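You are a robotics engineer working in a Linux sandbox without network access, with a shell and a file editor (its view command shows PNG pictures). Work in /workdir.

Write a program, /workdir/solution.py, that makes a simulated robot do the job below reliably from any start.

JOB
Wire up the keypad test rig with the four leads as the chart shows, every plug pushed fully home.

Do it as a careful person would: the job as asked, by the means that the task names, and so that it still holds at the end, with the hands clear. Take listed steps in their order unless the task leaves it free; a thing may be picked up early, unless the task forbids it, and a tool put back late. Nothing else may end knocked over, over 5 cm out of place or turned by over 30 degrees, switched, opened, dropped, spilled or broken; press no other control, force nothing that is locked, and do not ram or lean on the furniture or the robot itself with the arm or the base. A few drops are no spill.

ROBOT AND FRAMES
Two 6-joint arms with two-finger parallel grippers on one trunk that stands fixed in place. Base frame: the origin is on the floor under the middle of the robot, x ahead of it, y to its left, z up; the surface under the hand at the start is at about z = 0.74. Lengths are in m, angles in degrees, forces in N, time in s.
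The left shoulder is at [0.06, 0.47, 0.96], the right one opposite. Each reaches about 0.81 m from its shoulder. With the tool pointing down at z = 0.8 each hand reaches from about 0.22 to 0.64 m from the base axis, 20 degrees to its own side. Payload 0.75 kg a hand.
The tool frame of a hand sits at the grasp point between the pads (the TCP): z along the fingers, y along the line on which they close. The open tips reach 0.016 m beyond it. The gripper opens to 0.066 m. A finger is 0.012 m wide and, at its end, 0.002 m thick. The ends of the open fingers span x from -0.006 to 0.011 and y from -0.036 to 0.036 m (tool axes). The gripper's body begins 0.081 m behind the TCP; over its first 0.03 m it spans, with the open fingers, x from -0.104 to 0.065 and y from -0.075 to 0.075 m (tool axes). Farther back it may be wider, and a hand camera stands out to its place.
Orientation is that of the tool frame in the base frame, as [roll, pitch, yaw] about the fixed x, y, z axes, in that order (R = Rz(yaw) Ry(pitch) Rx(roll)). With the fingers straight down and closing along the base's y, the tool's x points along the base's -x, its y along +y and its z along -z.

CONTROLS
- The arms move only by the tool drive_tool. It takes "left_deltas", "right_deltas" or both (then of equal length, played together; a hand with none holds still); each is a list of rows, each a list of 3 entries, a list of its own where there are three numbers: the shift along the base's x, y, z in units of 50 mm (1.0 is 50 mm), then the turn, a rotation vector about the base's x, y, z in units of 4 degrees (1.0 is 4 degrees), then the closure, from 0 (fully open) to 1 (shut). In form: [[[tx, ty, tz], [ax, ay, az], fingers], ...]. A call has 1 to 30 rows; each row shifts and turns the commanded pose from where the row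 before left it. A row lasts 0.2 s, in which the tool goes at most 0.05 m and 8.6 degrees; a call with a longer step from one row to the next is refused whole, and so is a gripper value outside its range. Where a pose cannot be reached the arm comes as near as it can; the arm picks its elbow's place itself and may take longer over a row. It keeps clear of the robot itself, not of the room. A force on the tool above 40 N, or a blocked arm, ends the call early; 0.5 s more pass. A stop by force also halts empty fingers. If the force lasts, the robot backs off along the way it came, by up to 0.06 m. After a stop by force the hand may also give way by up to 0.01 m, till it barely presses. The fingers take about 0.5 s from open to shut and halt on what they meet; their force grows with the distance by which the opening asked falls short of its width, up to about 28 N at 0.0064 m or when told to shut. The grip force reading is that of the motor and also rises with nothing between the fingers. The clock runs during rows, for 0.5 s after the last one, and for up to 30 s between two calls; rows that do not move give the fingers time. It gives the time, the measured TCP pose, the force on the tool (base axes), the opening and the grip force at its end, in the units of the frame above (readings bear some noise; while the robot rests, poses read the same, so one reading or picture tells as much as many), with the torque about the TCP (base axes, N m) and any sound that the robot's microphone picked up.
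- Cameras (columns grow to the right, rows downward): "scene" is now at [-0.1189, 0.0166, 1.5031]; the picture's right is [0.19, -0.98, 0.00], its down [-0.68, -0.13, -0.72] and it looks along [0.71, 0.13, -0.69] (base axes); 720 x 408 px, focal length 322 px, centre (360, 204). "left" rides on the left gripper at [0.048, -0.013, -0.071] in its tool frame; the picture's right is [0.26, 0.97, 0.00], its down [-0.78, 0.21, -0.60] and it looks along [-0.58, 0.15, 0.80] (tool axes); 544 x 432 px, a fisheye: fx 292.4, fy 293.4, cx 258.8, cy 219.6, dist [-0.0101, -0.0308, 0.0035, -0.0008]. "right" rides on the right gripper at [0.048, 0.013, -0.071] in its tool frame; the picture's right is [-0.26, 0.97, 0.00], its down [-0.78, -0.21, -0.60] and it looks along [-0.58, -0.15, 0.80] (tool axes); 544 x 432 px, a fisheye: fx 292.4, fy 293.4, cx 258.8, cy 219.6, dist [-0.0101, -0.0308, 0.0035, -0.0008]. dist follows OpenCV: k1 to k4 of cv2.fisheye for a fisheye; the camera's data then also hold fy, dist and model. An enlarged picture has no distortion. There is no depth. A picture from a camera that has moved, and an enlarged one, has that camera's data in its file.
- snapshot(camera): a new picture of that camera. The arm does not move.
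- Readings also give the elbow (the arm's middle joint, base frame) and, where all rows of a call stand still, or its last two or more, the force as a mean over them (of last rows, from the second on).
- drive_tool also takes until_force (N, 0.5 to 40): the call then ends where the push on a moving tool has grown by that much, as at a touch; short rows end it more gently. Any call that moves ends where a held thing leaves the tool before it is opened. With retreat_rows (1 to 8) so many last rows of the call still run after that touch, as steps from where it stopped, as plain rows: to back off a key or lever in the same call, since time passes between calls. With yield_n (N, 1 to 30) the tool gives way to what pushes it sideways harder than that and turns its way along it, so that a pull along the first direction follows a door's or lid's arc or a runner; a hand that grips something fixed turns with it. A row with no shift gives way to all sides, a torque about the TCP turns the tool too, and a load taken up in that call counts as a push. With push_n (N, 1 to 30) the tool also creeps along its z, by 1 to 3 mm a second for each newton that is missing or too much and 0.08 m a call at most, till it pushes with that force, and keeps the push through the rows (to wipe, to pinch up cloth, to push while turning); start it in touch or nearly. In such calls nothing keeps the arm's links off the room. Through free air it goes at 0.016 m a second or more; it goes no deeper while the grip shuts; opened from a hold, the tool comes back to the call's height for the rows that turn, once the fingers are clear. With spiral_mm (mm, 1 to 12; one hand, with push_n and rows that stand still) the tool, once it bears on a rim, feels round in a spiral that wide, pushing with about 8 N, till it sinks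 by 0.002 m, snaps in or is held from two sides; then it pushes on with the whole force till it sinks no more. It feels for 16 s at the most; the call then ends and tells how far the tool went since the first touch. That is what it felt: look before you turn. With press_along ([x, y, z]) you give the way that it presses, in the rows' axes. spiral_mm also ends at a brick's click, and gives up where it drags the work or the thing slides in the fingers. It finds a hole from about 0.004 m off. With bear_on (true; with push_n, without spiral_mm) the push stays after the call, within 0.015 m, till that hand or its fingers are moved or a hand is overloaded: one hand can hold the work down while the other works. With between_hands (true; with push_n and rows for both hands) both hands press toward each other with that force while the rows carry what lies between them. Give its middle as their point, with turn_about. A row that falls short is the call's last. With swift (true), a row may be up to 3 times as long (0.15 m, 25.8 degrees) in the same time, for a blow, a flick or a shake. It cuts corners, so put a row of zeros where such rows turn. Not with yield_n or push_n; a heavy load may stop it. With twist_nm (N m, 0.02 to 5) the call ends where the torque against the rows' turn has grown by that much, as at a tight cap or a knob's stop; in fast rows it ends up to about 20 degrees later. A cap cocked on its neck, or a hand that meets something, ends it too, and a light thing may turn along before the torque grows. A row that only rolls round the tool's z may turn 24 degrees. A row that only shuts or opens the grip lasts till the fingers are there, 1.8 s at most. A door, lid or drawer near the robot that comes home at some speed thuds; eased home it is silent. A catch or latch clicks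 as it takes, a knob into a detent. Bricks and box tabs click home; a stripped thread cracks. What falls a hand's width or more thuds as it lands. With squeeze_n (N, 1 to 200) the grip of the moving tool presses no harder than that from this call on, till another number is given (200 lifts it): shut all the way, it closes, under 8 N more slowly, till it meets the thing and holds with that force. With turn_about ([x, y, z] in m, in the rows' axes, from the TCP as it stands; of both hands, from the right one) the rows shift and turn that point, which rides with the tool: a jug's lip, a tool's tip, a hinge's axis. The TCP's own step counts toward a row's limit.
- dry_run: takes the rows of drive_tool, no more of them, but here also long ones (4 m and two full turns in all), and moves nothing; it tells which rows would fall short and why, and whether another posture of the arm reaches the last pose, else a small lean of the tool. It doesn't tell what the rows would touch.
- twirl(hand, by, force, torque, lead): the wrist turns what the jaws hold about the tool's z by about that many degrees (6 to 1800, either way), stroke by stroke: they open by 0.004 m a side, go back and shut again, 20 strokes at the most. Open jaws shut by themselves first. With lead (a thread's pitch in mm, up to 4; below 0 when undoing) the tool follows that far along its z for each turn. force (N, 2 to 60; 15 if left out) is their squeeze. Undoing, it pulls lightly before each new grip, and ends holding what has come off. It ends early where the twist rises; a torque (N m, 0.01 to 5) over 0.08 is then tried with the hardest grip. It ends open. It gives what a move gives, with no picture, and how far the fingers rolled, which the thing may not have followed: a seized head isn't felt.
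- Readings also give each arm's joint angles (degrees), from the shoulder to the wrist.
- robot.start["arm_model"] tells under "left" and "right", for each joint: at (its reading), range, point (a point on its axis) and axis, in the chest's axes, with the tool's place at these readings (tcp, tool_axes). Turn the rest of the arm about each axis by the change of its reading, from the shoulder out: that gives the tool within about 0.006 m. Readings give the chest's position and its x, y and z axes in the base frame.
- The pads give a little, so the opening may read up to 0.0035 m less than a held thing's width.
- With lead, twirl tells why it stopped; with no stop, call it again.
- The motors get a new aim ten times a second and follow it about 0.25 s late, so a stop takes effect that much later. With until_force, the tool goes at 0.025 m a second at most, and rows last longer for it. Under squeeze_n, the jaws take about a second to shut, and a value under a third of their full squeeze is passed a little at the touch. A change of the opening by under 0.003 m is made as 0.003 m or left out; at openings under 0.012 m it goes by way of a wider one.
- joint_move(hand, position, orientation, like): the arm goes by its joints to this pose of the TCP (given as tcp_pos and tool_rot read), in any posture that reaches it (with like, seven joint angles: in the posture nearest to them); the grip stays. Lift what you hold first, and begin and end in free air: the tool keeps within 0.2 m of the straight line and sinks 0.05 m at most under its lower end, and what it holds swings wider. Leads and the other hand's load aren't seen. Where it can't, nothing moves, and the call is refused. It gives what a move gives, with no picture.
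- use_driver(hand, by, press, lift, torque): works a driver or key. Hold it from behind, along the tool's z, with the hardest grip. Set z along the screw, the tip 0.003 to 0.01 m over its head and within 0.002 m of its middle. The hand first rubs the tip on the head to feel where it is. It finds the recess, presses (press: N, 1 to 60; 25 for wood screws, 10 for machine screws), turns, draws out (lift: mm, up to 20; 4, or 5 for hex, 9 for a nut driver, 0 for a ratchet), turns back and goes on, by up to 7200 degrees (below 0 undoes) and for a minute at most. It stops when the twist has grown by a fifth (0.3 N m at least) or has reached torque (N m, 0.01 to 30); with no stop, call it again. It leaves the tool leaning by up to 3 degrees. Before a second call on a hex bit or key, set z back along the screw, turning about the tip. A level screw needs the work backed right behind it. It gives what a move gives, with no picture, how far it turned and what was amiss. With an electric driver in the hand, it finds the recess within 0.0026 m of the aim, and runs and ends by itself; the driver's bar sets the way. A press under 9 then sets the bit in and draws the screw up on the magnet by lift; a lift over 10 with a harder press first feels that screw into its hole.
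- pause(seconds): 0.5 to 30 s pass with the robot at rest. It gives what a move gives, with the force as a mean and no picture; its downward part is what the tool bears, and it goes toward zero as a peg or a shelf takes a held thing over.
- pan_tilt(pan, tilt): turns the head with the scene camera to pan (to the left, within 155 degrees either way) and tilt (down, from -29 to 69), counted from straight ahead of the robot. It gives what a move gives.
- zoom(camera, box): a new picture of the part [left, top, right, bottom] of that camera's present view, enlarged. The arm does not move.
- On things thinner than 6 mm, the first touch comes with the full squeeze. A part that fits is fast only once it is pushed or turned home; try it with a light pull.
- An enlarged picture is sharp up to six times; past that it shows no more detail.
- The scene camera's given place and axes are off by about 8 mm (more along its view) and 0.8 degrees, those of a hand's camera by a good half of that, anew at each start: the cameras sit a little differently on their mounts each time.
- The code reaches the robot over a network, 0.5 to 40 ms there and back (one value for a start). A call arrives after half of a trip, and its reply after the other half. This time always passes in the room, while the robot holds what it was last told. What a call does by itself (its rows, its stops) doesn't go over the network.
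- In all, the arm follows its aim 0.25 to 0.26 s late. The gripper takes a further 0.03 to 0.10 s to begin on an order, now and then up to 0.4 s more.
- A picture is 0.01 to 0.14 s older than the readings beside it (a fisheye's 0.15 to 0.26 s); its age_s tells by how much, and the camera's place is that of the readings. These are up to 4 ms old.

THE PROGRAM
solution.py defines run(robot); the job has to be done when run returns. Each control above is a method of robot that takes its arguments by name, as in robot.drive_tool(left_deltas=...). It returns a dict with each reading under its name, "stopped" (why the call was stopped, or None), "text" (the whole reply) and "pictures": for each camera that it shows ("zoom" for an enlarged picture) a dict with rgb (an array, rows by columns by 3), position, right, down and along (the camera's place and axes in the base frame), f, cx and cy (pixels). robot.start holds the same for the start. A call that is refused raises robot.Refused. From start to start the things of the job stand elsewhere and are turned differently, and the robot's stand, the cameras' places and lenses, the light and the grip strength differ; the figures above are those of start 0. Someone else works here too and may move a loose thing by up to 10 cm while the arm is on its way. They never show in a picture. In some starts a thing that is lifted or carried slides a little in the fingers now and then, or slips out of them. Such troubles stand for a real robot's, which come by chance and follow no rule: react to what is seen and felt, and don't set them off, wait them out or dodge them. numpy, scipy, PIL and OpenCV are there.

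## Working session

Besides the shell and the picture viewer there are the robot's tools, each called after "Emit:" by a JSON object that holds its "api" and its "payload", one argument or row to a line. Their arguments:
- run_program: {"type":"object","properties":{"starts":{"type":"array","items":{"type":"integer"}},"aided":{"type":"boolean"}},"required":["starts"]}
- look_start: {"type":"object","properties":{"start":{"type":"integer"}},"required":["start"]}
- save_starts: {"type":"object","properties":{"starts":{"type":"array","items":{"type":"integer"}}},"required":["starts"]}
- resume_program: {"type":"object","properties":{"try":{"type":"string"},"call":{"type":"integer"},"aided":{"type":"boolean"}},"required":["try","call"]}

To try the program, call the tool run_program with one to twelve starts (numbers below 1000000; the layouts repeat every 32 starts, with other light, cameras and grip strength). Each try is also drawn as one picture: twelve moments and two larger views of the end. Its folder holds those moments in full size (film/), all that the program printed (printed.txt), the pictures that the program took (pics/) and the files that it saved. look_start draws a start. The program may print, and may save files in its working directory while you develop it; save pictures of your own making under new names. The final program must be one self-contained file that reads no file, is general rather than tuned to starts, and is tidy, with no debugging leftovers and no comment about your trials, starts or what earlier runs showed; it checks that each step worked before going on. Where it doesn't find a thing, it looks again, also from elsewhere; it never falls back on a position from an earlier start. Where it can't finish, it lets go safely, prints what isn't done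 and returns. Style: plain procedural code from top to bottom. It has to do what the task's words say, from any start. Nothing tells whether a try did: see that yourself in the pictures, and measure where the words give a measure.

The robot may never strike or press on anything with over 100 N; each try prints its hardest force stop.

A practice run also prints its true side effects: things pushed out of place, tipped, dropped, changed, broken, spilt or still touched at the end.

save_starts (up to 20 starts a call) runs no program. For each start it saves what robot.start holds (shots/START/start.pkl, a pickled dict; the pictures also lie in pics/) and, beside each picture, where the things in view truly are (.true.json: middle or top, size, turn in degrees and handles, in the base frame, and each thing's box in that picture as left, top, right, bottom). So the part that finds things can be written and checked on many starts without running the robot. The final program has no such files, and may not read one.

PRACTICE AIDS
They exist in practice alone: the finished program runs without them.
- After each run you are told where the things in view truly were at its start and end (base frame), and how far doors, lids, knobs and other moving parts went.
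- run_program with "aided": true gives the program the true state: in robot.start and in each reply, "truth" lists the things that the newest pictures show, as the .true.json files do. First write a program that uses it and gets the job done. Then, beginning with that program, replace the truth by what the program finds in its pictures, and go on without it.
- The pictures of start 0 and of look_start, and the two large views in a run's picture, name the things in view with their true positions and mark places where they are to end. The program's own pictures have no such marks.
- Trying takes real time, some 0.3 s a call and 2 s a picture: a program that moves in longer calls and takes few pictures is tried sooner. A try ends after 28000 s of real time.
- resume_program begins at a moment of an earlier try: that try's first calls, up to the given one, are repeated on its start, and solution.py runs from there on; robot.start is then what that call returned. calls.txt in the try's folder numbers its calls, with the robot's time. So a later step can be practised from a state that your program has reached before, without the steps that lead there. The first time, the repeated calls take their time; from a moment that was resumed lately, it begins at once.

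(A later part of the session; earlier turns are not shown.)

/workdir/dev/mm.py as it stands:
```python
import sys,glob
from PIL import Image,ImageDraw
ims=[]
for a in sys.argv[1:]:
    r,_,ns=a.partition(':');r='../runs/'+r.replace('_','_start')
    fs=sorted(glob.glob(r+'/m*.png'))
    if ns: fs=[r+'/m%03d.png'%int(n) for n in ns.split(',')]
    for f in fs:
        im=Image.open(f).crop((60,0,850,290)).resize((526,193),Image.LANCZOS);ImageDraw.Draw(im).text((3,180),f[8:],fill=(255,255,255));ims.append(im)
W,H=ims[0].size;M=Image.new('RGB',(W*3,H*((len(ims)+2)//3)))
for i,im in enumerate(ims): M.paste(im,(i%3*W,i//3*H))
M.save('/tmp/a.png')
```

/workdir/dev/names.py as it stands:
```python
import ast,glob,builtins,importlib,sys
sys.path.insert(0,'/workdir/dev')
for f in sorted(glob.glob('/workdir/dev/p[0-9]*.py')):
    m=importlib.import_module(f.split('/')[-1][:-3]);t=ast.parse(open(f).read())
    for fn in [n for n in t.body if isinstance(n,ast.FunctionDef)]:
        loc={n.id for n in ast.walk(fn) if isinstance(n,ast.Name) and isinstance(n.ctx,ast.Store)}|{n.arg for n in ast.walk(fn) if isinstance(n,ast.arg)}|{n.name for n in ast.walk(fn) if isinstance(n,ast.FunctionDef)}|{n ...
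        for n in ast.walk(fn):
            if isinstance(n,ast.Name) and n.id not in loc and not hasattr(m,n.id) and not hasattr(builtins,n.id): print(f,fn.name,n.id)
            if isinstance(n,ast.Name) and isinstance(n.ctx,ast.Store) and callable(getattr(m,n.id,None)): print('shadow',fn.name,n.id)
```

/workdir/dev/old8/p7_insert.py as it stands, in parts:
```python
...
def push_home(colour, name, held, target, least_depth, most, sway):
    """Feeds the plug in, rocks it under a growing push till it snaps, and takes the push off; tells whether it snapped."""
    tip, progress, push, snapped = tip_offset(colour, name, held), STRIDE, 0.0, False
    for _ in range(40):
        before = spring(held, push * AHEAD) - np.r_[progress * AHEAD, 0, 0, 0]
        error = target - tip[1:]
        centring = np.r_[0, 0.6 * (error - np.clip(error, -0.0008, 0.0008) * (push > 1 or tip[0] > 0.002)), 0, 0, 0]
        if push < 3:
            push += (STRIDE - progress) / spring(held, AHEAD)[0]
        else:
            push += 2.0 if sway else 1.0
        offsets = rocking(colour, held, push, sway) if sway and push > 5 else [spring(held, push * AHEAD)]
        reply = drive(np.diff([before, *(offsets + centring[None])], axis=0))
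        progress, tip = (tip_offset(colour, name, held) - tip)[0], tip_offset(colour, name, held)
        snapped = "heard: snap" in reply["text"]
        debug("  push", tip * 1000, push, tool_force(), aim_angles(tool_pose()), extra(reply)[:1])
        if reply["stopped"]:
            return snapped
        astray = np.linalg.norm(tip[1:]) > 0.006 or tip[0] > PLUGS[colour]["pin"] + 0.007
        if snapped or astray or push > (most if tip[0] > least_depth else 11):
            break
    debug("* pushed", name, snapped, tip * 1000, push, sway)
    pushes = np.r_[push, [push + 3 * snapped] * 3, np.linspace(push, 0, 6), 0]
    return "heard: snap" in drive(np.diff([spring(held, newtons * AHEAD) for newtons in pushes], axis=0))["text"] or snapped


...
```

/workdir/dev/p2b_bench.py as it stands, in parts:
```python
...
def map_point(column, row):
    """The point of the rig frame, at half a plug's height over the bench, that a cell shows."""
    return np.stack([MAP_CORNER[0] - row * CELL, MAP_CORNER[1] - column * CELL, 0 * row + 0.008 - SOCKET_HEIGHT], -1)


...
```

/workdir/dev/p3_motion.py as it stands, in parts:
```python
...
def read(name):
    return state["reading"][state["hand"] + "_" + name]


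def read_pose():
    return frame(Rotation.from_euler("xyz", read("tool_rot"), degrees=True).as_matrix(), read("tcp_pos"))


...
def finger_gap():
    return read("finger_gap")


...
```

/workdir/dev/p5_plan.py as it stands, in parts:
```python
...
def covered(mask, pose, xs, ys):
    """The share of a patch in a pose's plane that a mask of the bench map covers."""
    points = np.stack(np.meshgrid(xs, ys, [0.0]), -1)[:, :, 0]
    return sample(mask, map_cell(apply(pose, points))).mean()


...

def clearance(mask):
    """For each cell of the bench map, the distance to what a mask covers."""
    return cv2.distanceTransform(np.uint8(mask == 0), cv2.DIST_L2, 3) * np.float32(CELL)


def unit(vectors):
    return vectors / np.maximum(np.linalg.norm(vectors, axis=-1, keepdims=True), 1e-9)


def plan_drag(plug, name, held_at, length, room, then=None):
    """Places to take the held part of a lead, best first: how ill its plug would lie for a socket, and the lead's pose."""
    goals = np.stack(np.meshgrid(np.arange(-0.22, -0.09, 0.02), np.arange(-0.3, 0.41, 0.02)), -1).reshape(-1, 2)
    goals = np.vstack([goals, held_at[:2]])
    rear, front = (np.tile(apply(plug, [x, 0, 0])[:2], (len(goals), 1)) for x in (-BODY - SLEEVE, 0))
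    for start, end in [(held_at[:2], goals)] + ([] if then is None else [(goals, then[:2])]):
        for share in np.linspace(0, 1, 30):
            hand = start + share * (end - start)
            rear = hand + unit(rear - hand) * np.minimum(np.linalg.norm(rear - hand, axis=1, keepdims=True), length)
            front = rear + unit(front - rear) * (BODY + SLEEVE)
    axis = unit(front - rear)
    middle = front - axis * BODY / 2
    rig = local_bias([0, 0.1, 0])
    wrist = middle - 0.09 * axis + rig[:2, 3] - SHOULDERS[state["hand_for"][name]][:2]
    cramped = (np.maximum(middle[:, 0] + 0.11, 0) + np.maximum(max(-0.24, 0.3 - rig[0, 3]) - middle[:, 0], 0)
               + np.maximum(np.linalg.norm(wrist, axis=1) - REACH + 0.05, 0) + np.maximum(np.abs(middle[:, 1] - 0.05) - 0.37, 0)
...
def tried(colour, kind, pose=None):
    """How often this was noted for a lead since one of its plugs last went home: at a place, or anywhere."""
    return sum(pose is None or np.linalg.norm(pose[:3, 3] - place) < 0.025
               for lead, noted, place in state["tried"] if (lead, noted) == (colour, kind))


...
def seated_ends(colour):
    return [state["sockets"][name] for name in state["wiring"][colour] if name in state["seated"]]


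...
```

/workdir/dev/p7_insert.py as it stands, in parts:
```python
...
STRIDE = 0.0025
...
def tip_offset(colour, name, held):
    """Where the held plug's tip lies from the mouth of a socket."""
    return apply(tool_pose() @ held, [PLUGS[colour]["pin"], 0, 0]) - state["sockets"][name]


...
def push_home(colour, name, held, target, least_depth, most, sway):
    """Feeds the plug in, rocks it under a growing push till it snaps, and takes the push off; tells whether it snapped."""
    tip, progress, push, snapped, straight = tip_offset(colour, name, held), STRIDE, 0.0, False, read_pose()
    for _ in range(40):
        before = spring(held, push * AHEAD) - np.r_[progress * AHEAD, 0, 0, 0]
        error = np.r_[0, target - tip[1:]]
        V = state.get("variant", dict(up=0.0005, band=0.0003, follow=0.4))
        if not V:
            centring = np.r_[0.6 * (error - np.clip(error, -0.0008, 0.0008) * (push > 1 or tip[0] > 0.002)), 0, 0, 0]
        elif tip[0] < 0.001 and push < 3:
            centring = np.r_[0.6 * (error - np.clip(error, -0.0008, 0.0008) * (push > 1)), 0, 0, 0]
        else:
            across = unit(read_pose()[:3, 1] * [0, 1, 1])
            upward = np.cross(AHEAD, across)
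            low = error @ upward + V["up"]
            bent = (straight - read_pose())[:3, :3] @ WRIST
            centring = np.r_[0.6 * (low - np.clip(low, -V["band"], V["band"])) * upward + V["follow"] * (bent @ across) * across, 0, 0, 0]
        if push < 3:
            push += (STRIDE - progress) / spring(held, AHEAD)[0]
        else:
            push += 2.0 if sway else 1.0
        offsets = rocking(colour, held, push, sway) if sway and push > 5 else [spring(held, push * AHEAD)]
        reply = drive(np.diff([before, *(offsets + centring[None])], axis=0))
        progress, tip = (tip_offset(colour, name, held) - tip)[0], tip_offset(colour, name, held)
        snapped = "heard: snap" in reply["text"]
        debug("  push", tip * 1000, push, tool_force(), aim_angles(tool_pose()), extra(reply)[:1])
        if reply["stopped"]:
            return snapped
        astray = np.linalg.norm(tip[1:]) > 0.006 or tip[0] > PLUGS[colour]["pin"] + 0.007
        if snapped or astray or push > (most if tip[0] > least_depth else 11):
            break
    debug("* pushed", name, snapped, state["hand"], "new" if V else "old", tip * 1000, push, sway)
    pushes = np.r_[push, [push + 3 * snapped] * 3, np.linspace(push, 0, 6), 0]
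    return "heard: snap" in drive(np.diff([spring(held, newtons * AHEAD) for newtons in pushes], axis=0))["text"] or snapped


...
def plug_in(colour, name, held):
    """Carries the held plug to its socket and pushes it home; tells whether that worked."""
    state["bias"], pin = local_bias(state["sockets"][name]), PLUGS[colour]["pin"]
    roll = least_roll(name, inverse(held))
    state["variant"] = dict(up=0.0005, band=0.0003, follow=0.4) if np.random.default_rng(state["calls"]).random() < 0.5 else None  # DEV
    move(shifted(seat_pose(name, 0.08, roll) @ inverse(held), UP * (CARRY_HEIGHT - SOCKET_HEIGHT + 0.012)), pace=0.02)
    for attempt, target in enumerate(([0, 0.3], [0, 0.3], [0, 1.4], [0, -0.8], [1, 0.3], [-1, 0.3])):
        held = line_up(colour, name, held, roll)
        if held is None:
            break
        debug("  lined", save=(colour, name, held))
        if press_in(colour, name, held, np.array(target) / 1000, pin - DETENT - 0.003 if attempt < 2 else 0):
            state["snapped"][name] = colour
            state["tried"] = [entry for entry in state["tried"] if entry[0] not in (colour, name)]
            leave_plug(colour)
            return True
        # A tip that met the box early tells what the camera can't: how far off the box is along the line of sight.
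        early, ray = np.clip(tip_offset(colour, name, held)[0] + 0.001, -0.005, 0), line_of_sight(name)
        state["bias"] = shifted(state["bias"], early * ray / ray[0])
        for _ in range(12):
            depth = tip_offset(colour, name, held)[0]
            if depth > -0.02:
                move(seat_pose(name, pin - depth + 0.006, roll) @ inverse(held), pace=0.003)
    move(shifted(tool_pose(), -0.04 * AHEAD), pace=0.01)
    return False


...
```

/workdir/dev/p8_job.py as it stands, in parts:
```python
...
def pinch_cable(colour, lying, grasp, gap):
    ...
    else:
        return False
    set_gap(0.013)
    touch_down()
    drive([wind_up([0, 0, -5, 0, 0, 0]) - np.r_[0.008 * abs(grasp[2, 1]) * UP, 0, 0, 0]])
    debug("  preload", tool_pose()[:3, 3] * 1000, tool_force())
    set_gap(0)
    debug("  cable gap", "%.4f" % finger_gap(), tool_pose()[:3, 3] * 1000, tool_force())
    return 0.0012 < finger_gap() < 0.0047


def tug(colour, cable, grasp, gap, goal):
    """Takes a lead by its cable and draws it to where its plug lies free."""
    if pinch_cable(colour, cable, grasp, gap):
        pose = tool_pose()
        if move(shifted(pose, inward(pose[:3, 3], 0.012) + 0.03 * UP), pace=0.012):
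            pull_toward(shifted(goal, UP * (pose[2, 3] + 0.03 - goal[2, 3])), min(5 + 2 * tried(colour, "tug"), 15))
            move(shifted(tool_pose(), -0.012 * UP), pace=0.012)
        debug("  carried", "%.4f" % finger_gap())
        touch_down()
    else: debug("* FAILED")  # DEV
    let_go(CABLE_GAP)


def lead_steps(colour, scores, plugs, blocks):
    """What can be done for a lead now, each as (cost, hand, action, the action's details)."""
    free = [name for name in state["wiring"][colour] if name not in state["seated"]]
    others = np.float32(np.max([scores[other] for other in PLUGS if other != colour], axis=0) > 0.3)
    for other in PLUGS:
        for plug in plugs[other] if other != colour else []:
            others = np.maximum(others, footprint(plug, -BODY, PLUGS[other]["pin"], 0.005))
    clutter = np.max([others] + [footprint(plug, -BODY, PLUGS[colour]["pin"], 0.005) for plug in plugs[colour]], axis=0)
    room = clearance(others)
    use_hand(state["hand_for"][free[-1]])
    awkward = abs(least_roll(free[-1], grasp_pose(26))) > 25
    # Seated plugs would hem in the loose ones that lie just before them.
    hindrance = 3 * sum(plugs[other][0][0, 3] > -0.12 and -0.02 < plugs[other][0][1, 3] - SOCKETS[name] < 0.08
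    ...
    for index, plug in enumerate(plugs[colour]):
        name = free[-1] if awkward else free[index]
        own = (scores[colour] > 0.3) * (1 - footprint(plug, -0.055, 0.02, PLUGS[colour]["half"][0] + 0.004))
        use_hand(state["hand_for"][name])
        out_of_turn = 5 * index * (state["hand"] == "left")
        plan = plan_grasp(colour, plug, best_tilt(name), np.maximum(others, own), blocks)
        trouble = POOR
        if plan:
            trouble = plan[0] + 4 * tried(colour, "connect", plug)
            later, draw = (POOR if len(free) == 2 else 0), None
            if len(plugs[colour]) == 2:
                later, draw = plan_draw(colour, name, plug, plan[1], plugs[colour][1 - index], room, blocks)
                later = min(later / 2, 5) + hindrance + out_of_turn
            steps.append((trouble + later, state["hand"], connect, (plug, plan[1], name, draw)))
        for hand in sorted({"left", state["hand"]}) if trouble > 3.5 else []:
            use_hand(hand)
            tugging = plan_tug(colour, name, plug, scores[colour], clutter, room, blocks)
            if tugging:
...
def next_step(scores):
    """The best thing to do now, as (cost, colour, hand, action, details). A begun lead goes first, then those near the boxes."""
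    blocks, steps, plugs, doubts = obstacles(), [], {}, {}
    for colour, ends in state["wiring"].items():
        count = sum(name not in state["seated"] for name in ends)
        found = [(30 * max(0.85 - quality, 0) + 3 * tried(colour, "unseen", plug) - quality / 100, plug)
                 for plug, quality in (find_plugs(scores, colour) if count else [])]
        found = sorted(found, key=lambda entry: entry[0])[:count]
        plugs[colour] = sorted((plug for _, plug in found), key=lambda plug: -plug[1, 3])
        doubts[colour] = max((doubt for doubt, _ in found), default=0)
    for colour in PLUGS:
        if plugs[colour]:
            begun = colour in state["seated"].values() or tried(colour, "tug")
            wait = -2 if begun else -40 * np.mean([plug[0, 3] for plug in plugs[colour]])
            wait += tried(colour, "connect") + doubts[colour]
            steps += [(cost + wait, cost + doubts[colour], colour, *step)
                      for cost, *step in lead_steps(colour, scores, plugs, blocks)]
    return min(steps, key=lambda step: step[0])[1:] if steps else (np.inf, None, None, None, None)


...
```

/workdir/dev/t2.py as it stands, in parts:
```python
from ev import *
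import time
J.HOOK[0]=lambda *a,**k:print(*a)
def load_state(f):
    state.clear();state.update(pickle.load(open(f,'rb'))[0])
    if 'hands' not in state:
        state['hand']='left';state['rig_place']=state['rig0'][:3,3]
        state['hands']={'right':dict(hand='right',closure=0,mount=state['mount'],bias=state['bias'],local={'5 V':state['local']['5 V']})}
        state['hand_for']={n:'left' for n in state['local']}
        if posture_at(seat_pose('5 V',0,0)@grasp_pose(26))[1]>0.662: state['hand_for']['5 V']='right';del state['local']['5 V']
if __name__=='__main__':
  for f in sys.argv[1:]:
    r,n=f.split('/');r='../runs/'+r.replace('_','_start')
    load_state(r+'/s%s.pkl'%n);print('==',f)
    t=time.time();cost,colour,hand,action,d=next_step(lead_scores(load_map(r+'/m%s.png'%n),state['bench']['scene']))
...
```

```bash
cd /workdir/dev; python - <<'E'
s=open('p7_insert.py').read()
a=s.index('        error = np.r_[0, target - tip[1:]]');b=s.index('        if push < 3:\n            push +=')
s=s[:a]+'''        error = target - tip[1:]
        centring = np.r_[0, 0.6 * (error - np.clip(error, -0.0008, 0.0008) * (push > 1 or tip[0] > 0.002)), 0, 0, 0]
'''+s[b:]
s=s.replace("tip, progress, push, snapped, straight = tip_offset(colour, name, held), STRIDE, 0.0, False, read_pose()","tip, progress, push, snapped = tip_offset(colour, name, held), STRIDE, 0.0, False")
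s=''.join(l for l in s.splitlines(True) if 'state["variant"]' not in l)
s=s.replace('"new" if V else "old"','"old"')
open('p7_insert.py','w').write(s)

s=open('p5_plan.py').read()
s=s.replace('''def clearance(mask):
    """For each cell of the bench map, the distance to what a mask covers."""
    return cv2.distanceTransform(np.uint8(mask == 0), cv2.DIST_L2, 3) * np.float32(CELL)
''','''def clearance(mask):
    """For each cell of the bench map, the distance to what a mask covers; below zero within that."""
    outside, inside = (cv2.distanceTransform(np.uint8(part), cv2.DIST_L2, 3) for part in (mask == 0, mask != 0))
    return (outside - inside) * np.float32(CELL)


def side_of(colour, other):
    """1 if the other lead's sockets all lie to the left of this one's, -1 if to the right, 0 if they lie among them."""
    own, far = ([SOCKETS[name] for name in state["wiring"][lead]] for lead in (colour, other))
    return (min(far) > max(own)) - (max(far) < min(own))


def fenced_off(colour, scores):
    """A mask of where a plug, if lifted, would link its lead with a seated one that is too far off to give it slack."""
    fenced = np.zeros(MAP_SIZE, bool)
    for other, ends in state["wiring"].items():
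        side = side_of(colour, other)
        if side and len(seated_ends(other)) == 2:
            near = np.abs(map_point(np.arange(MAP_SIZE[1]), np.zeros(MAP_SIZE[1]))[:, 1] - np.mean([SOCKETS[name] for name in ends]))
            loop = cv2.morphologyEx(np.uint8(scores[other] > 0.3), cv2.MORPH_OPEN, np.ones((3, 3))) * (near < 0.22) > 0
            before = np.logical_or.accumulate(loop[::-1], axis=0)[::-1]
            fenced |= np.logical_or.accumulate(before[:, ::-side], axis=1)[:, ::-side]
    return fenced
''')
open('p5_plan.py','w').write(s)

s=open('p8_job.py').read()
s=s.replace('''    others = np.float32(np.max([scores[other] for other in PLUGS if other != colour], axis=0) > 0.3)
''','''    others = np.float32(fenced_off(colour, scores) | (np.max([scores[other] for other in PLUGS if other != colour], axis=0) > 0.3))
''')
s=s.replace('''            wait += tried(colour, "connect") + doubts[colour]
''','''            wait += tried(colour, "connect") + doubts[colour]
            wait -= 15 * all(side_of(colour, other) for other in PLUGS if other != colour)
''')
open('p8_job.py','w').write(s)
E
python names.py; python t2.py 078_128/017 078_130/017 078_133/017 078_133/053 078_130/049 078_128/049 069_99/017; grep -a "survey\|\* step" ../runs/069_start99/log.txt | cut -c1-100 | head -40
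```

```text
== 078_128/017
  options red [(array([-49.8, 179.5]), 90), (array([-32.1, -212.9]), -86)] 0 [(7.7, 'l-connect'), (7.2, 'l-tug'), (6.3, 'r-tug')]
  options green [(array([-196.2, 342.2]), 90), (array([-190.9, -161.3]), -90)] 3 [(3.0, 'l-connect'), (8.0, 'l-connect')]
  options yellow [(array([-75.4, 393.0]), 80), (array([-125.3, -105.5]), -90)] 0 [(2.1, 'l-connect'), (15.5, 'l-connect'), (10.0, 'l-tug')]
  options blue [(array([-139.1, 343.0]), 90), (array([-135.8, -229.6]), -90)] 3 [(4.4, 'l-connect'), (10.2, 'l-tug')]
  -> red right tug 6.3 [-36.5 -155.1] [ 40.0  22.0  12.0] 0.032 [-221.2 -260.7] 3.0s
== 078_130/017
  options red [(array([-71.8, 252.8]), 94), (array([-24.6, -136.3]), -80)] 0 [(6.4, 'l-connect'), (6.3, 'l-tug'), (6.5, 'r-tug')]
  options green [(array([-173.5, 298.5]), 100), (array([-94.7, -197.5]), -80)] 3 [(3.2, 'l-connect'), (9.8, 'l-tug')]
  options yellow [(array([-15.0, 215.9]), 80), (array([-90.6, -278.7]), -90)] 3 [(-1.5, 'l-tug'), (11.4, 'l-tug')]
  options blue [(array([-228.2, 278.4]), 93), (array([-171.4, -291.9]), -80)] 0 [(0.3, 'l-connect'), (10.0, 'l-tug')]
  -> red left tug 6.3 [-37.0 -59.3] [ 40.0  22.0  12.0] 0.032 [-221.4 -80.1] 3.3s
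== 078_133/017
  options red [(array([-93.2, 158.8]), 85), (array([-126.3, -232.4]), -93)] 0 [(1.1, 'l-connect'), (0.7, 'r-connect')]
  options green [(array([-153.1, 277.7]), 88), (array([-170.0, -225.6]), -90)] 3 [(3.2, 'l-connect'), (10.0, 'l-connect')]
  options yellow [(array([-33.9, 257.1]), 85), (array([-63.4, -243.3]), -90)] 0 [(-1.4, 'l-tug'), (11.4, 'l-tug')]
  options blue [(array([-260.0, 314.3]), 90), (array([-227.1, -258.1]), -85)] 0 [(1.8, 'l-connect'), (9.8, 'l-tug')]
  -> red right connect 0.7 [-126.3 -232.4] [  0.0  26.0   0.0] 5 V [-121.0 -217.3] 3.0s
== 078_133/053
  options red [(array([-98.0, 126.7]), 67)] 0 [(11.0, 'l-connect'), (5.1, 'l-tug')]
  options green [(array([-153.8, 277.8]), 86), (array([-170.1, -225.4]), -90)] 0 [(0.2, 'l-connect'), (7.7, 'l-connect')]
  options blue [(array([-260.0, 314.3]), 90), (array([-227.1, -258.2]), -85)] 0 [(1.4, 'l-connect'), (9.1, 'l-connect')]
  -> red left tug 5.1 [-127.4  54.5] [  0.0  22.0   0.0] 0.022 [-160.7  -1.2] 2.0s
== 078_130/049
  options red [(array([-128.2, 140.3]), 73)] 0 [(11.0, 'l-connect'), (11.0, 'l-tug')]
  options green [(array([-177.6, 324.6]), 100), (array([-121.5, -173.6]), -79)] 0 [(0.2, 'l-connect'), (6.0, 'l-connect')]
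  options blue [(array([-227.6, 279.7]), 91), (array([-171.4, -291.2]), -80)] 0 [(0.3, 'l-connect'), (10.0, 'l-tug')]
  -> red left connect 11.0 [-128.2 140.3] [  0.0  26.0   0.0] LAMP None 2.1s
== 078_128/049
  options red [(array([-49.8, 179.5]), 90), (array([-32.1, -212.9]), -86)] 0 [(18.7, 'l-connect'), (8.3, 'l-tug'), (6.6, 'l-tug'), (6.1, 'r-tug')]
  options green [(array([-196.4, 341.6]), 89), (array([-190.9, -161.3]), -90)] 3 [(3.0, 'l-connect'), (8.0, 'l-connect')]
  -> red right tug 6.1 [-36.5 -155.1] [ 40.0  22.0  12.0] 0.032 [-161.4 -160.0] 1.7s
== 069_99/017
  options red [(array([-81.8, 300.1]), 94), (array([-59.5, -91.1]), -80)] 0 [(3.1, 'l-connect'), (19.3, 'l-connect'), (11.6, 'l-tug')]
  options green [(array([-104.4, 228.5]), 90), (array([-98.9, -275.0]), -90)] 3 [(3.4, 'l-connect'), (8.7, 'l-connect')]
  options yellow [(array([-37.3, 219.0]), 82), (array([-65.6, -280.8]), -90)] 6 [(-1.4, 'l-tug'), (18.5, 'l-connect'), (11.1, 'l-tug')]
  options blue [(array([-214.7, 306.6]), 90), (array([-212.9, -266.1]), -90)] 0 [(4.0, 'l-connect'), (9.4, 'l-connect')]
  -> red left connect 3.0 [-81.8 300.1] [  0.0  26.0  -8.0] LAMP [-202.7 417.1] 3.1s
  46.5 #017 survey call 47
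  46.5  * step yellow tug -1.44 [-45.3  161.57] [-20.  22. -12.] 0.03 [-160.62  -61.21]
  85.9 #021 survey call 69
  85.9  * step green connect 0.35 [-104.45  228.56] [ 0. 20.  0.] TRIG [-200.    319.11]
 158.5 #029 survey call 119
 158.5  * step green connect -0.01 [-113.06 -153.42] [ 0. 26.  0.] START None
 220.3 #037 survey call 165
 220.3  * step red connect 2.30 [-80.37 295.24] [-8. 26.  0.] LAMP [-200.94  417.34]
 298.7 #045 survey call 221
 298.7  * step red connect 1.40 [-79.48  92.59] [ 8. 26.  8.] 5 V None
 359.5 #053 survey call 275
 359.5  * step yellow tug 6.98 [-159.79  -76.79] [-180.   22.    0.] 0.02 [-100.87   58.96]
 395.6 #057 survey call 298
 395.6  * step yellow connect 1.76 [-210.39    6.27] [ 0. 20.  0.] C [-236.62  290.57]
 489.4 #065 survey call 350
 489.4  * step blue connect 3.98 [-214.69  306.43] [ 0. 20. 16.] A [-196.73  259.09]
 547.1 #073 survey call 394
 547.1  * step blue connect 1.99 [-212.13 -139.93] [  0.  26. -16.] COLS None
 603.9 #081 survey call 438
 603.9  * step yellow tug 8.69 [-125.99   80.48] [-20.  22.   0.] 0.03 [-179.4   201.22]
 649.2 #085 survey call 464
 654.7 #086 hand survey call 466
 663.3 #087 hand survey call 469
 668.3 #088 hand survey call 471
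 668.3  * step yellow connect 11.99 [-104.74  -53.83] [ 0. 26. -8.] ROWS None
 683.8 #090 survey call 480
 689.3 #091 hand survey call 482
 697.7 #092 hand survey call 485
 702.7 #093 hand survey call 487
 702.7  * step yellow connect 18.99 [-104.72  -53.78] [ 0. 26. -8.] ROWS None
 718.2 #095 survey call 496
 723.7 #096 hand survey call 498
 732.1 #097 hand survey call 501
 737.0 #098 hand survey call 503
 737.0  * step yellow connect 25.99 [-104.7   -53.79] [ 0. 26. -8.] ROWS None
 752.4 #100 survey call 512
 757.9 #101 hand survey call 514
 766.2 #102 hand survey call 517
 771.2 #103 hand survey call 519
 771.2  * step yellow connect 32.99 [-104.73  -53.78] [ 0. 26. -8.] ROWS None
```

```bash
cd /workdir/dev; awk '$1>305 && $1<339' ../runs/078_start128/log.txt | cut -c1-200; echo;  awk '$1>55 && $1<90' ../runs/078_start133/log.txt | cut -c1-200; echo; awk '$1>55 && $1<103' ../runs/078_start130/log.txt | cut -c1-200; echo; awk '$1>55 && $1<90' ../runs/078_start143/log.txt | cut -c1-200; grep -ah "cable gap\|carried" ../runs/07[78]*/log.txt | awk '{print $2=="cable"?"pinch "$4:"   after "$3}' | paste - - | sort | uniq -c
```

```text
 305.9  outs {'C': np.float64(0.3), 'ROWS': np.float64(0.0), 'A': np.float64(0.4), 'COLS': np.float64(0.1)}
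 305.9 #049 survey call 235
 305.9    options red [(array([-49.78, 179.53]), 90), (array([ -32.07, -212.92]), -86)] 0 [(7.7, 'l-connect'), (6.6, 'l-tug'), (6.1, 'r-tug')]
 305.9    options green [(array([-196.39,  341.57]), 89), (array([-190.9 , -161.35]), -90)] 3 [(3.0, 'l-connect'), (8.0, 'l-connect')]
 305.9  * step red tug right 6.09 [ -36.47 -155.08] [40. 22. 12.] 0.03 [-161.36 -160.04]
 313.0 #050   cable 25
 314.4 #051   cable 25
 318.8    touch 6.10 [ -35.63 -155.37  -22.08] [-11.7 -11.6  10.1]
 320.7    touch 0.00 [ -35.53 -155.27  -22.08] [-10.3 -10.9   9.2]
 320.7 #052   cable 25
 320.7    aside 2.45 [-42.46  22.07  12.01] [ -35.53 -155.27  -22.08] [-10.3 -10.9   9.2]
 324.0    touch 0.10 [ -35.53 -155.47  -24.18] [-11.1 -11.5   9.3]
 324.8    preload [ -35.23 -155.37  -24.08] [-8.1 -7.5 17. ]
 330.7    cable gap 0.0051 [ -35.53 -155.47  -25.08] [-12.1 -10.6  17.2]
 330.7  * FAILED
 338.8  outs {'C': np.float64(0.4), 'ROWS': np.float64(0.0), 'A': np.float64(0.4), 'COLS': np.float64(0.1)}
 338.8 #053 survey call 255
 338.8    options red [(array([-51.51, 177.29]), 90), (array([  -9.54, -208.87]), -67)] 0 [(7.7, 'l-connect'), (8.0, 'l-tug'), (7.9, 'r-tug')]
 338.8    options green [(array([-196.47,  341.51]), 89), (array([-190.9 , -161.36]), -90)] 3 [(3.0, 'l-connect'), (8.0, 'l-connect')]
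 338.8  * step red connect left 7.73 [-51.51 177.29] [-15.  26. -16.] LAMP [-224.92  118.29]

  55.9 #017 survey call 51
  55.9    options red [(array([-93.17, 158.82]), 85), (array([-126.26, -232.42]), -93)] 0 [(1.1, 'l-connect'), (0.7, 'r-connect')]
  55.9    options green [(array([-153.14,  277.67]), 88), (array([-170.04, -225.6 ]), -90)] 3 [(3.2, 'l-connect'), (10.0, 'l-connect')]
  55.9    options yellow [(array([-33.86, 257.14]), 85), (array([ -63.43, -243.31]), -90)] 0 [(-1.4, 'l-tug'), (11.4, 'l-tug')]
  55.9    options blue [(array([-259.98,  314.26]), 90), (array([-227.09, -258.15]), -85)] 0 [(1.8, 'l-connect'), (9.8, 'l-tug')]
  55.9  * step yellow tug left -1.42 [-40.66 199.58] [-40.  22. -12.] 0.03 [-161.36  200.  ]
  64.1 #018   cable 25
  65.5 #019   cable 25
  69.9    touch 9.70 [-40.04 199.63 -25.07] [-10.8   5.1  14.5]
  71.9    touch 0.00 [-40.04 199.63 -25.07] [-8.6  3.5 12.1]
  71.9 #020   cable 25
  71.9    aside -0.28 [ 43.67  22.05 -12.52] [-40.04 199.63 -25.07] [-8.6  3.5 12.1]
  75.2    touch 0.10 [-39.74 199.63 -27.17] [-9.6  3.6  7.4]
  75.9    preload [-39.74 199.83 -27.37] [-10.6   4.4  16.4]
  81.9    cable gap 0.0048 [-39.04 200.03 -28.07] [-8.   1.6 15.3]
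  81.9  * FAILED
  89.3 #021 survey call 70
  89.3    options red [(array([-93.17, 158.81]), 85), (array([-126.29, -232.43]), -93)] 0 [(1.1, 'l-connect'), (0.7, 'r-connect')]
  89.3    options green [(array([-153.13,  277.66]), 88), (array([-170.04, -225.63]), -90)] 3 [(3.2, 'l-connect'), (10.0, 'l-connect')]
  89.3    options yellow [(array([-11.58, 253.23]), 69), (array([ -63.32, -242.17]), -90)] 0 [(0.4, 'l-tug'), (13.4, 'l-tug')]
  89.3    options blue [(array([-259.98,  314.24]), 90), (array([-227.1 , -258.14]), -85)] 0 [(1.8, 'l-connect'), (9.8, 'l-tug')]
  89.3  * step yellow tug left 0.42 [-46.58 162.08] [-20.  22. -12.] 0.03 [-203.65  220.78]

  55.1 #017 survey call 51
  55.1    options red [(array([-71.84, 252.75]), 94), (array([ -24.59, -136.26]), -80)] 0 [(6.4, 'l-connect'), (6.3, 'l-tug'), (6.5, 'r-tug')]
  55.1    options green [(array([-173.49,  298.52]), 100), (array([ -94.67, -197.55]), -80)] 3 [(3.2, 'l-connect'), (9.8, 'l-tug')]
  55.1    options yellow [(array([-14.97, 215.94]), 80), (array([ -90.58, -278.73]), -90)] 3 [(-1.5, 'l-tug'), (11.4, 'l-tug')]
  55.1    options blue [(array([-228.17,  278.35]), 93), (array([-171.39, -291.95]), -80)] 0 [(0.3, 'l-connect'), (10.0, 'l-tug')]
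  55.1  * step yellow tug left -1.47 [-39.56 100.6 ] [-20.  22. -12.] 0.03 [-221.35  160.14]
  63.7 #018   cable 25
  65.0 #019   cable 25
  69.4    touch 7.80 [-39.79  99.57 -22.77] [-12.1   9.4  12.2]
  71.3    touch 0.00 [-39.79  99.57 -22.77] [-10.9   7.9  10.6]
  71.3 #020   cable 25
  71.3    aside -0.77 [ 55.65  21.95 -12.07] [-39.79  99.57 -22.77] [-10.9   7.9  10.6]
  74.4    touch 0.00 [-40.19  99.87 -24.17] [-9.7  6.3  9.2]
  75.1    preload [-40.09  99.87 -24.27] [-9.3  6.  17.1]
  75.9  STOP stopped in row 1 (left hand): the force on the tool passed its limit at 40 N (the readings
  75.9    cable gap 0.0038 [-41.59 100.47 -24.87] [-3.3  3.4  0.7]
  81.9    pull 180.12 [-110.76   38.47   -0.  ] [35.34 23.1  -7.83] [ 7.1 -6.7 -6. ]
  86.4    pull 117.25 [-51.86  17.57  -3.5 ] [13.98 22.93 -4.01] [ 5.8 -6.6 -4.5]
  89.5    pull 54.87 [-13.06   5.07  -3.  ] [-5.37 21.54 -0.43] [ 4.8 -5.3 -6. ]
  90.9    carried 0.0024
  92.8    touch 15.10 [-207.09  152.47  -12.07] [ 2.1 -1.   3.5]
  94.7    touch 13.20 [-206.89  152.57  -25.27] [ 0.9 -0.1  7. ]
  96.6    touch 0.70 [-206.89  152.67  -25.97] [-1.5  2.4  8.9]
 102.8 #021 survey call 78
 102.8    options red [(array([-70.83, 253.21]), 91), (array([ -24.46, -136.26]), -80)] 0 [(6.4, 'l-connect'), (6.7, 'l-tug'), (6.8, 'r-tug')]
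 102.8    options green [(array([-176.45,  317.22]), 100), (array([-116.78, -170.42]), -62)] 3 [(3.5, 'l-connect'), (19.0, 'l-connect'), (10.1, 'l-tug')]
 102.8    options yellow [(array([-86.56, 160.66]), 3), (array([ -89.94, -187.01]), -60)] 3 [(3.5, 'l-connect'), (12.2, 'l-tug')]
 102.8    options blue [(array([-227.66,  279.8 ]), 91), (array([-171.42, -291.2 ]), -80)] 0 [(0.3, 'l-connect'), (10.0, 'l-tug')]
 102.8  * step yellow connect left 3.49 [-86.56 160.66] [ 0. 26.  0.] C [-102.75  360.99]

  55.8 #017 survey call 51
  55.8    options red [(array([-21.03, 189.92]), 81), (array([ -29.22, -202.18]), -83)] 0 [(-1.2, 'l-tug'), (7.7, 'l-tug'), (6.2, 'r-tug')]
  55.8    options green [(array([-40.03, 257.21]), 80), (array([-117.29, -239.07]), -98)] 3 [(6.8, 'l-connect'), (10.7, 'l-tug')]
  55.8    options yellow [(array([-154.66,  376.72]), 90), (array([-124.85, -124.02]), -84)] 3 [(3.1, 'l-connect'), (8.8, 'l-connect')]
  55.8    options blue [(array([-175.33,  448.76]), 88), (array([-193.01, -123.16]), -90)] 0 [(0.0, 'l-connect'), (5.0, 'l-connect')]
  55.8  * step red tug left -1.22 [-33.1  112.86] [-40.  22. -12.] 0.03 [-163.31  241.73]
  64.0 #018   cable 25
  65.4 #019   cable 25
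  69.8    touch 7.00 [-33.07 114.15 -21.63] [-10.2   7.2  10.3]
  71.8    touch 0.00 [-33.07 114.15 -21.63] [-11.5   8.1   9.5]
  71.8 #020   cable 25
  71.8    aside -1.31 [ 42.25  21.95 -11.7 ] [-33.07 114.15 -21.63] [-11.5   8.1   9.5]
  75.1    touch 0.10 [-32.17 114.05 -23.83] [-9.2  6.4  8. ]
  75.8    preload [-32.17 114.15 -23.73] [-8.9  6.6 14.9]
  77.2    cable gap 0.0016 [-31.27 113.05 -24.33] [-6.5  4.  12.1]
  78.9  STOP stopped in row 4 (left hand): the held thing left the tool; the commanded pose is now the 
  78.9    carried 0.0000
  80.8    touch 9.70 [-44.17 119.25 -25.13] [-7.3  4.2 12.7]
  82.8    touch 0.00 [-44.27 119.25 -25.13] [-6.   3.8  9.5]
      1    after 0.0024	pinch 0.0028
      1    after 0.0024	pinch 0.0040
      1    after 0.0024	pinch 0.0048
      1    after 0.0036	pinch 0.0038
      1 pinch 0.0016	   after 0.0000
      1 pinch 0.0020	   after 0.0020
      1 pinch 0.0022	   after 0.0019
      1 pinch 0.0024	   after 0.0022
      1 pinch 0.0024	   after 0.0028
      1 pinch 0.0025	   after 0.0022
      3 pinch 0.0025	   after 0.0025
      2 pinch 0.0025	   after 0.0028
      2 pinch 0.0027	   after 0.0025
      2 pinch 0.0027	   after 0.0027
      1 pinch 0.0028	   after 0.0000
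      1 pinch 0.0028	   after 0.0025
      1 pinch 0.0028	   after 0.0028
      1 pinch 0.0029	   after 0.0027
      2 pinch 0.0030	   after 0.0030
      1 pinch 0.0032	   after 0.0030
      1 pinch 0.0037	   after 0.0035
      1 pinch 0.0051	pinch 0.0026
```

```bash
cd /workdir/dev; python - <<'E'
s=open('p8_job.py').read()
s=s.replace('''    others = np.float32(fenced_off(colour, scores) | (np.max([scores[other] for other in PLUGS if other != colour], axis=0) > 0.3))
''','''    fenced = fenced_off(colour, scores)
    others = np.maximum(fenced, np.max([scores[other] for other in PLUGS if other != colour], axis=0) > 0.3)
''')
s=s.replace('''            trouble = plan[0] + 4 * tried(colour, "connect", plug)
''','''            trouble = plan[0] + 4 * tried(colour, "connect", plug) + 15 * covered(fenced, plug, [-BODY, -BODY / 2], [0.0])
''')
s=s.replace("return 0.0012 < finger_gap() < 0.0047","return 0.0012 < finger_gap() < 0.006")
s=s.replace("+ 0.03 * UP), pace=0.012):\n            pull_toward","+ 0.03 * UP), pace=0.012) and finger_gap() < 0.0047:\n            pull_toward")
open('p8_job.py','w').write(s)
s=open('p5_plan.py').read()
s=s.replace("    return fenced\n","    return np.float32(fenced)\n")
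open('p5_plan.py','w').write(s)
E
python t2.py 078_130/049 069_99/053 069_99/081; python mm.py 069_99:17,21,37,45,53,57,65,81,85
```

```text
== 078_130/049
  options red [(array([-128.2, 140.3]), 73)] 0 [(26.0, 'l-connect'), (11.0, 'l-tug')]
  options green [(array([-177.6, 324.6]), 100), (array([-121.5, -173.6]), -79)] 0 [(0.2, 'l-connect'), (6.0, 'l-connect')]
  options blue [(array([-227.6, 279.7]), 91), (array([-171.4, -291.2]), -80)] 0 [(0.3, 'l-connect'), (10.0, 'l-tug')]
  -> red left tug 11.0 [-118.3 -50.2] [-180.0  22.0   0.0] 0.022 [-100.5 -118.8] 2.1s
== 069_99/053
  options yellow [(array([-194.3,  13.2]), 100), (array([-63.9, -276.5]), -113)] 0 [(8.3, 'l-connect'), (7.0, 'l-tug')]
  options blue [(array([-214.7, 306.6]), 90), (array([-212.9, -266.2]), -90)] 0 [(4.0, 'l-connect'), (9.4, 'l-connect')]
  -> yellow left tug 7.0 [-159.8 -76.8] [-180.0  22.0   0.0] 0.022 [-100.9  59.0] 1.5s
== 069_99/081
  options yellow [(array([-13.3, -110.0]), -80)] 0 [(8.7, 'l-tug')]
  -> yellow left tug 8.7 [-126.0  80.5] [-20.0  22.0   0.0] 0.027 [-179.4 201.2] 0.7s
```

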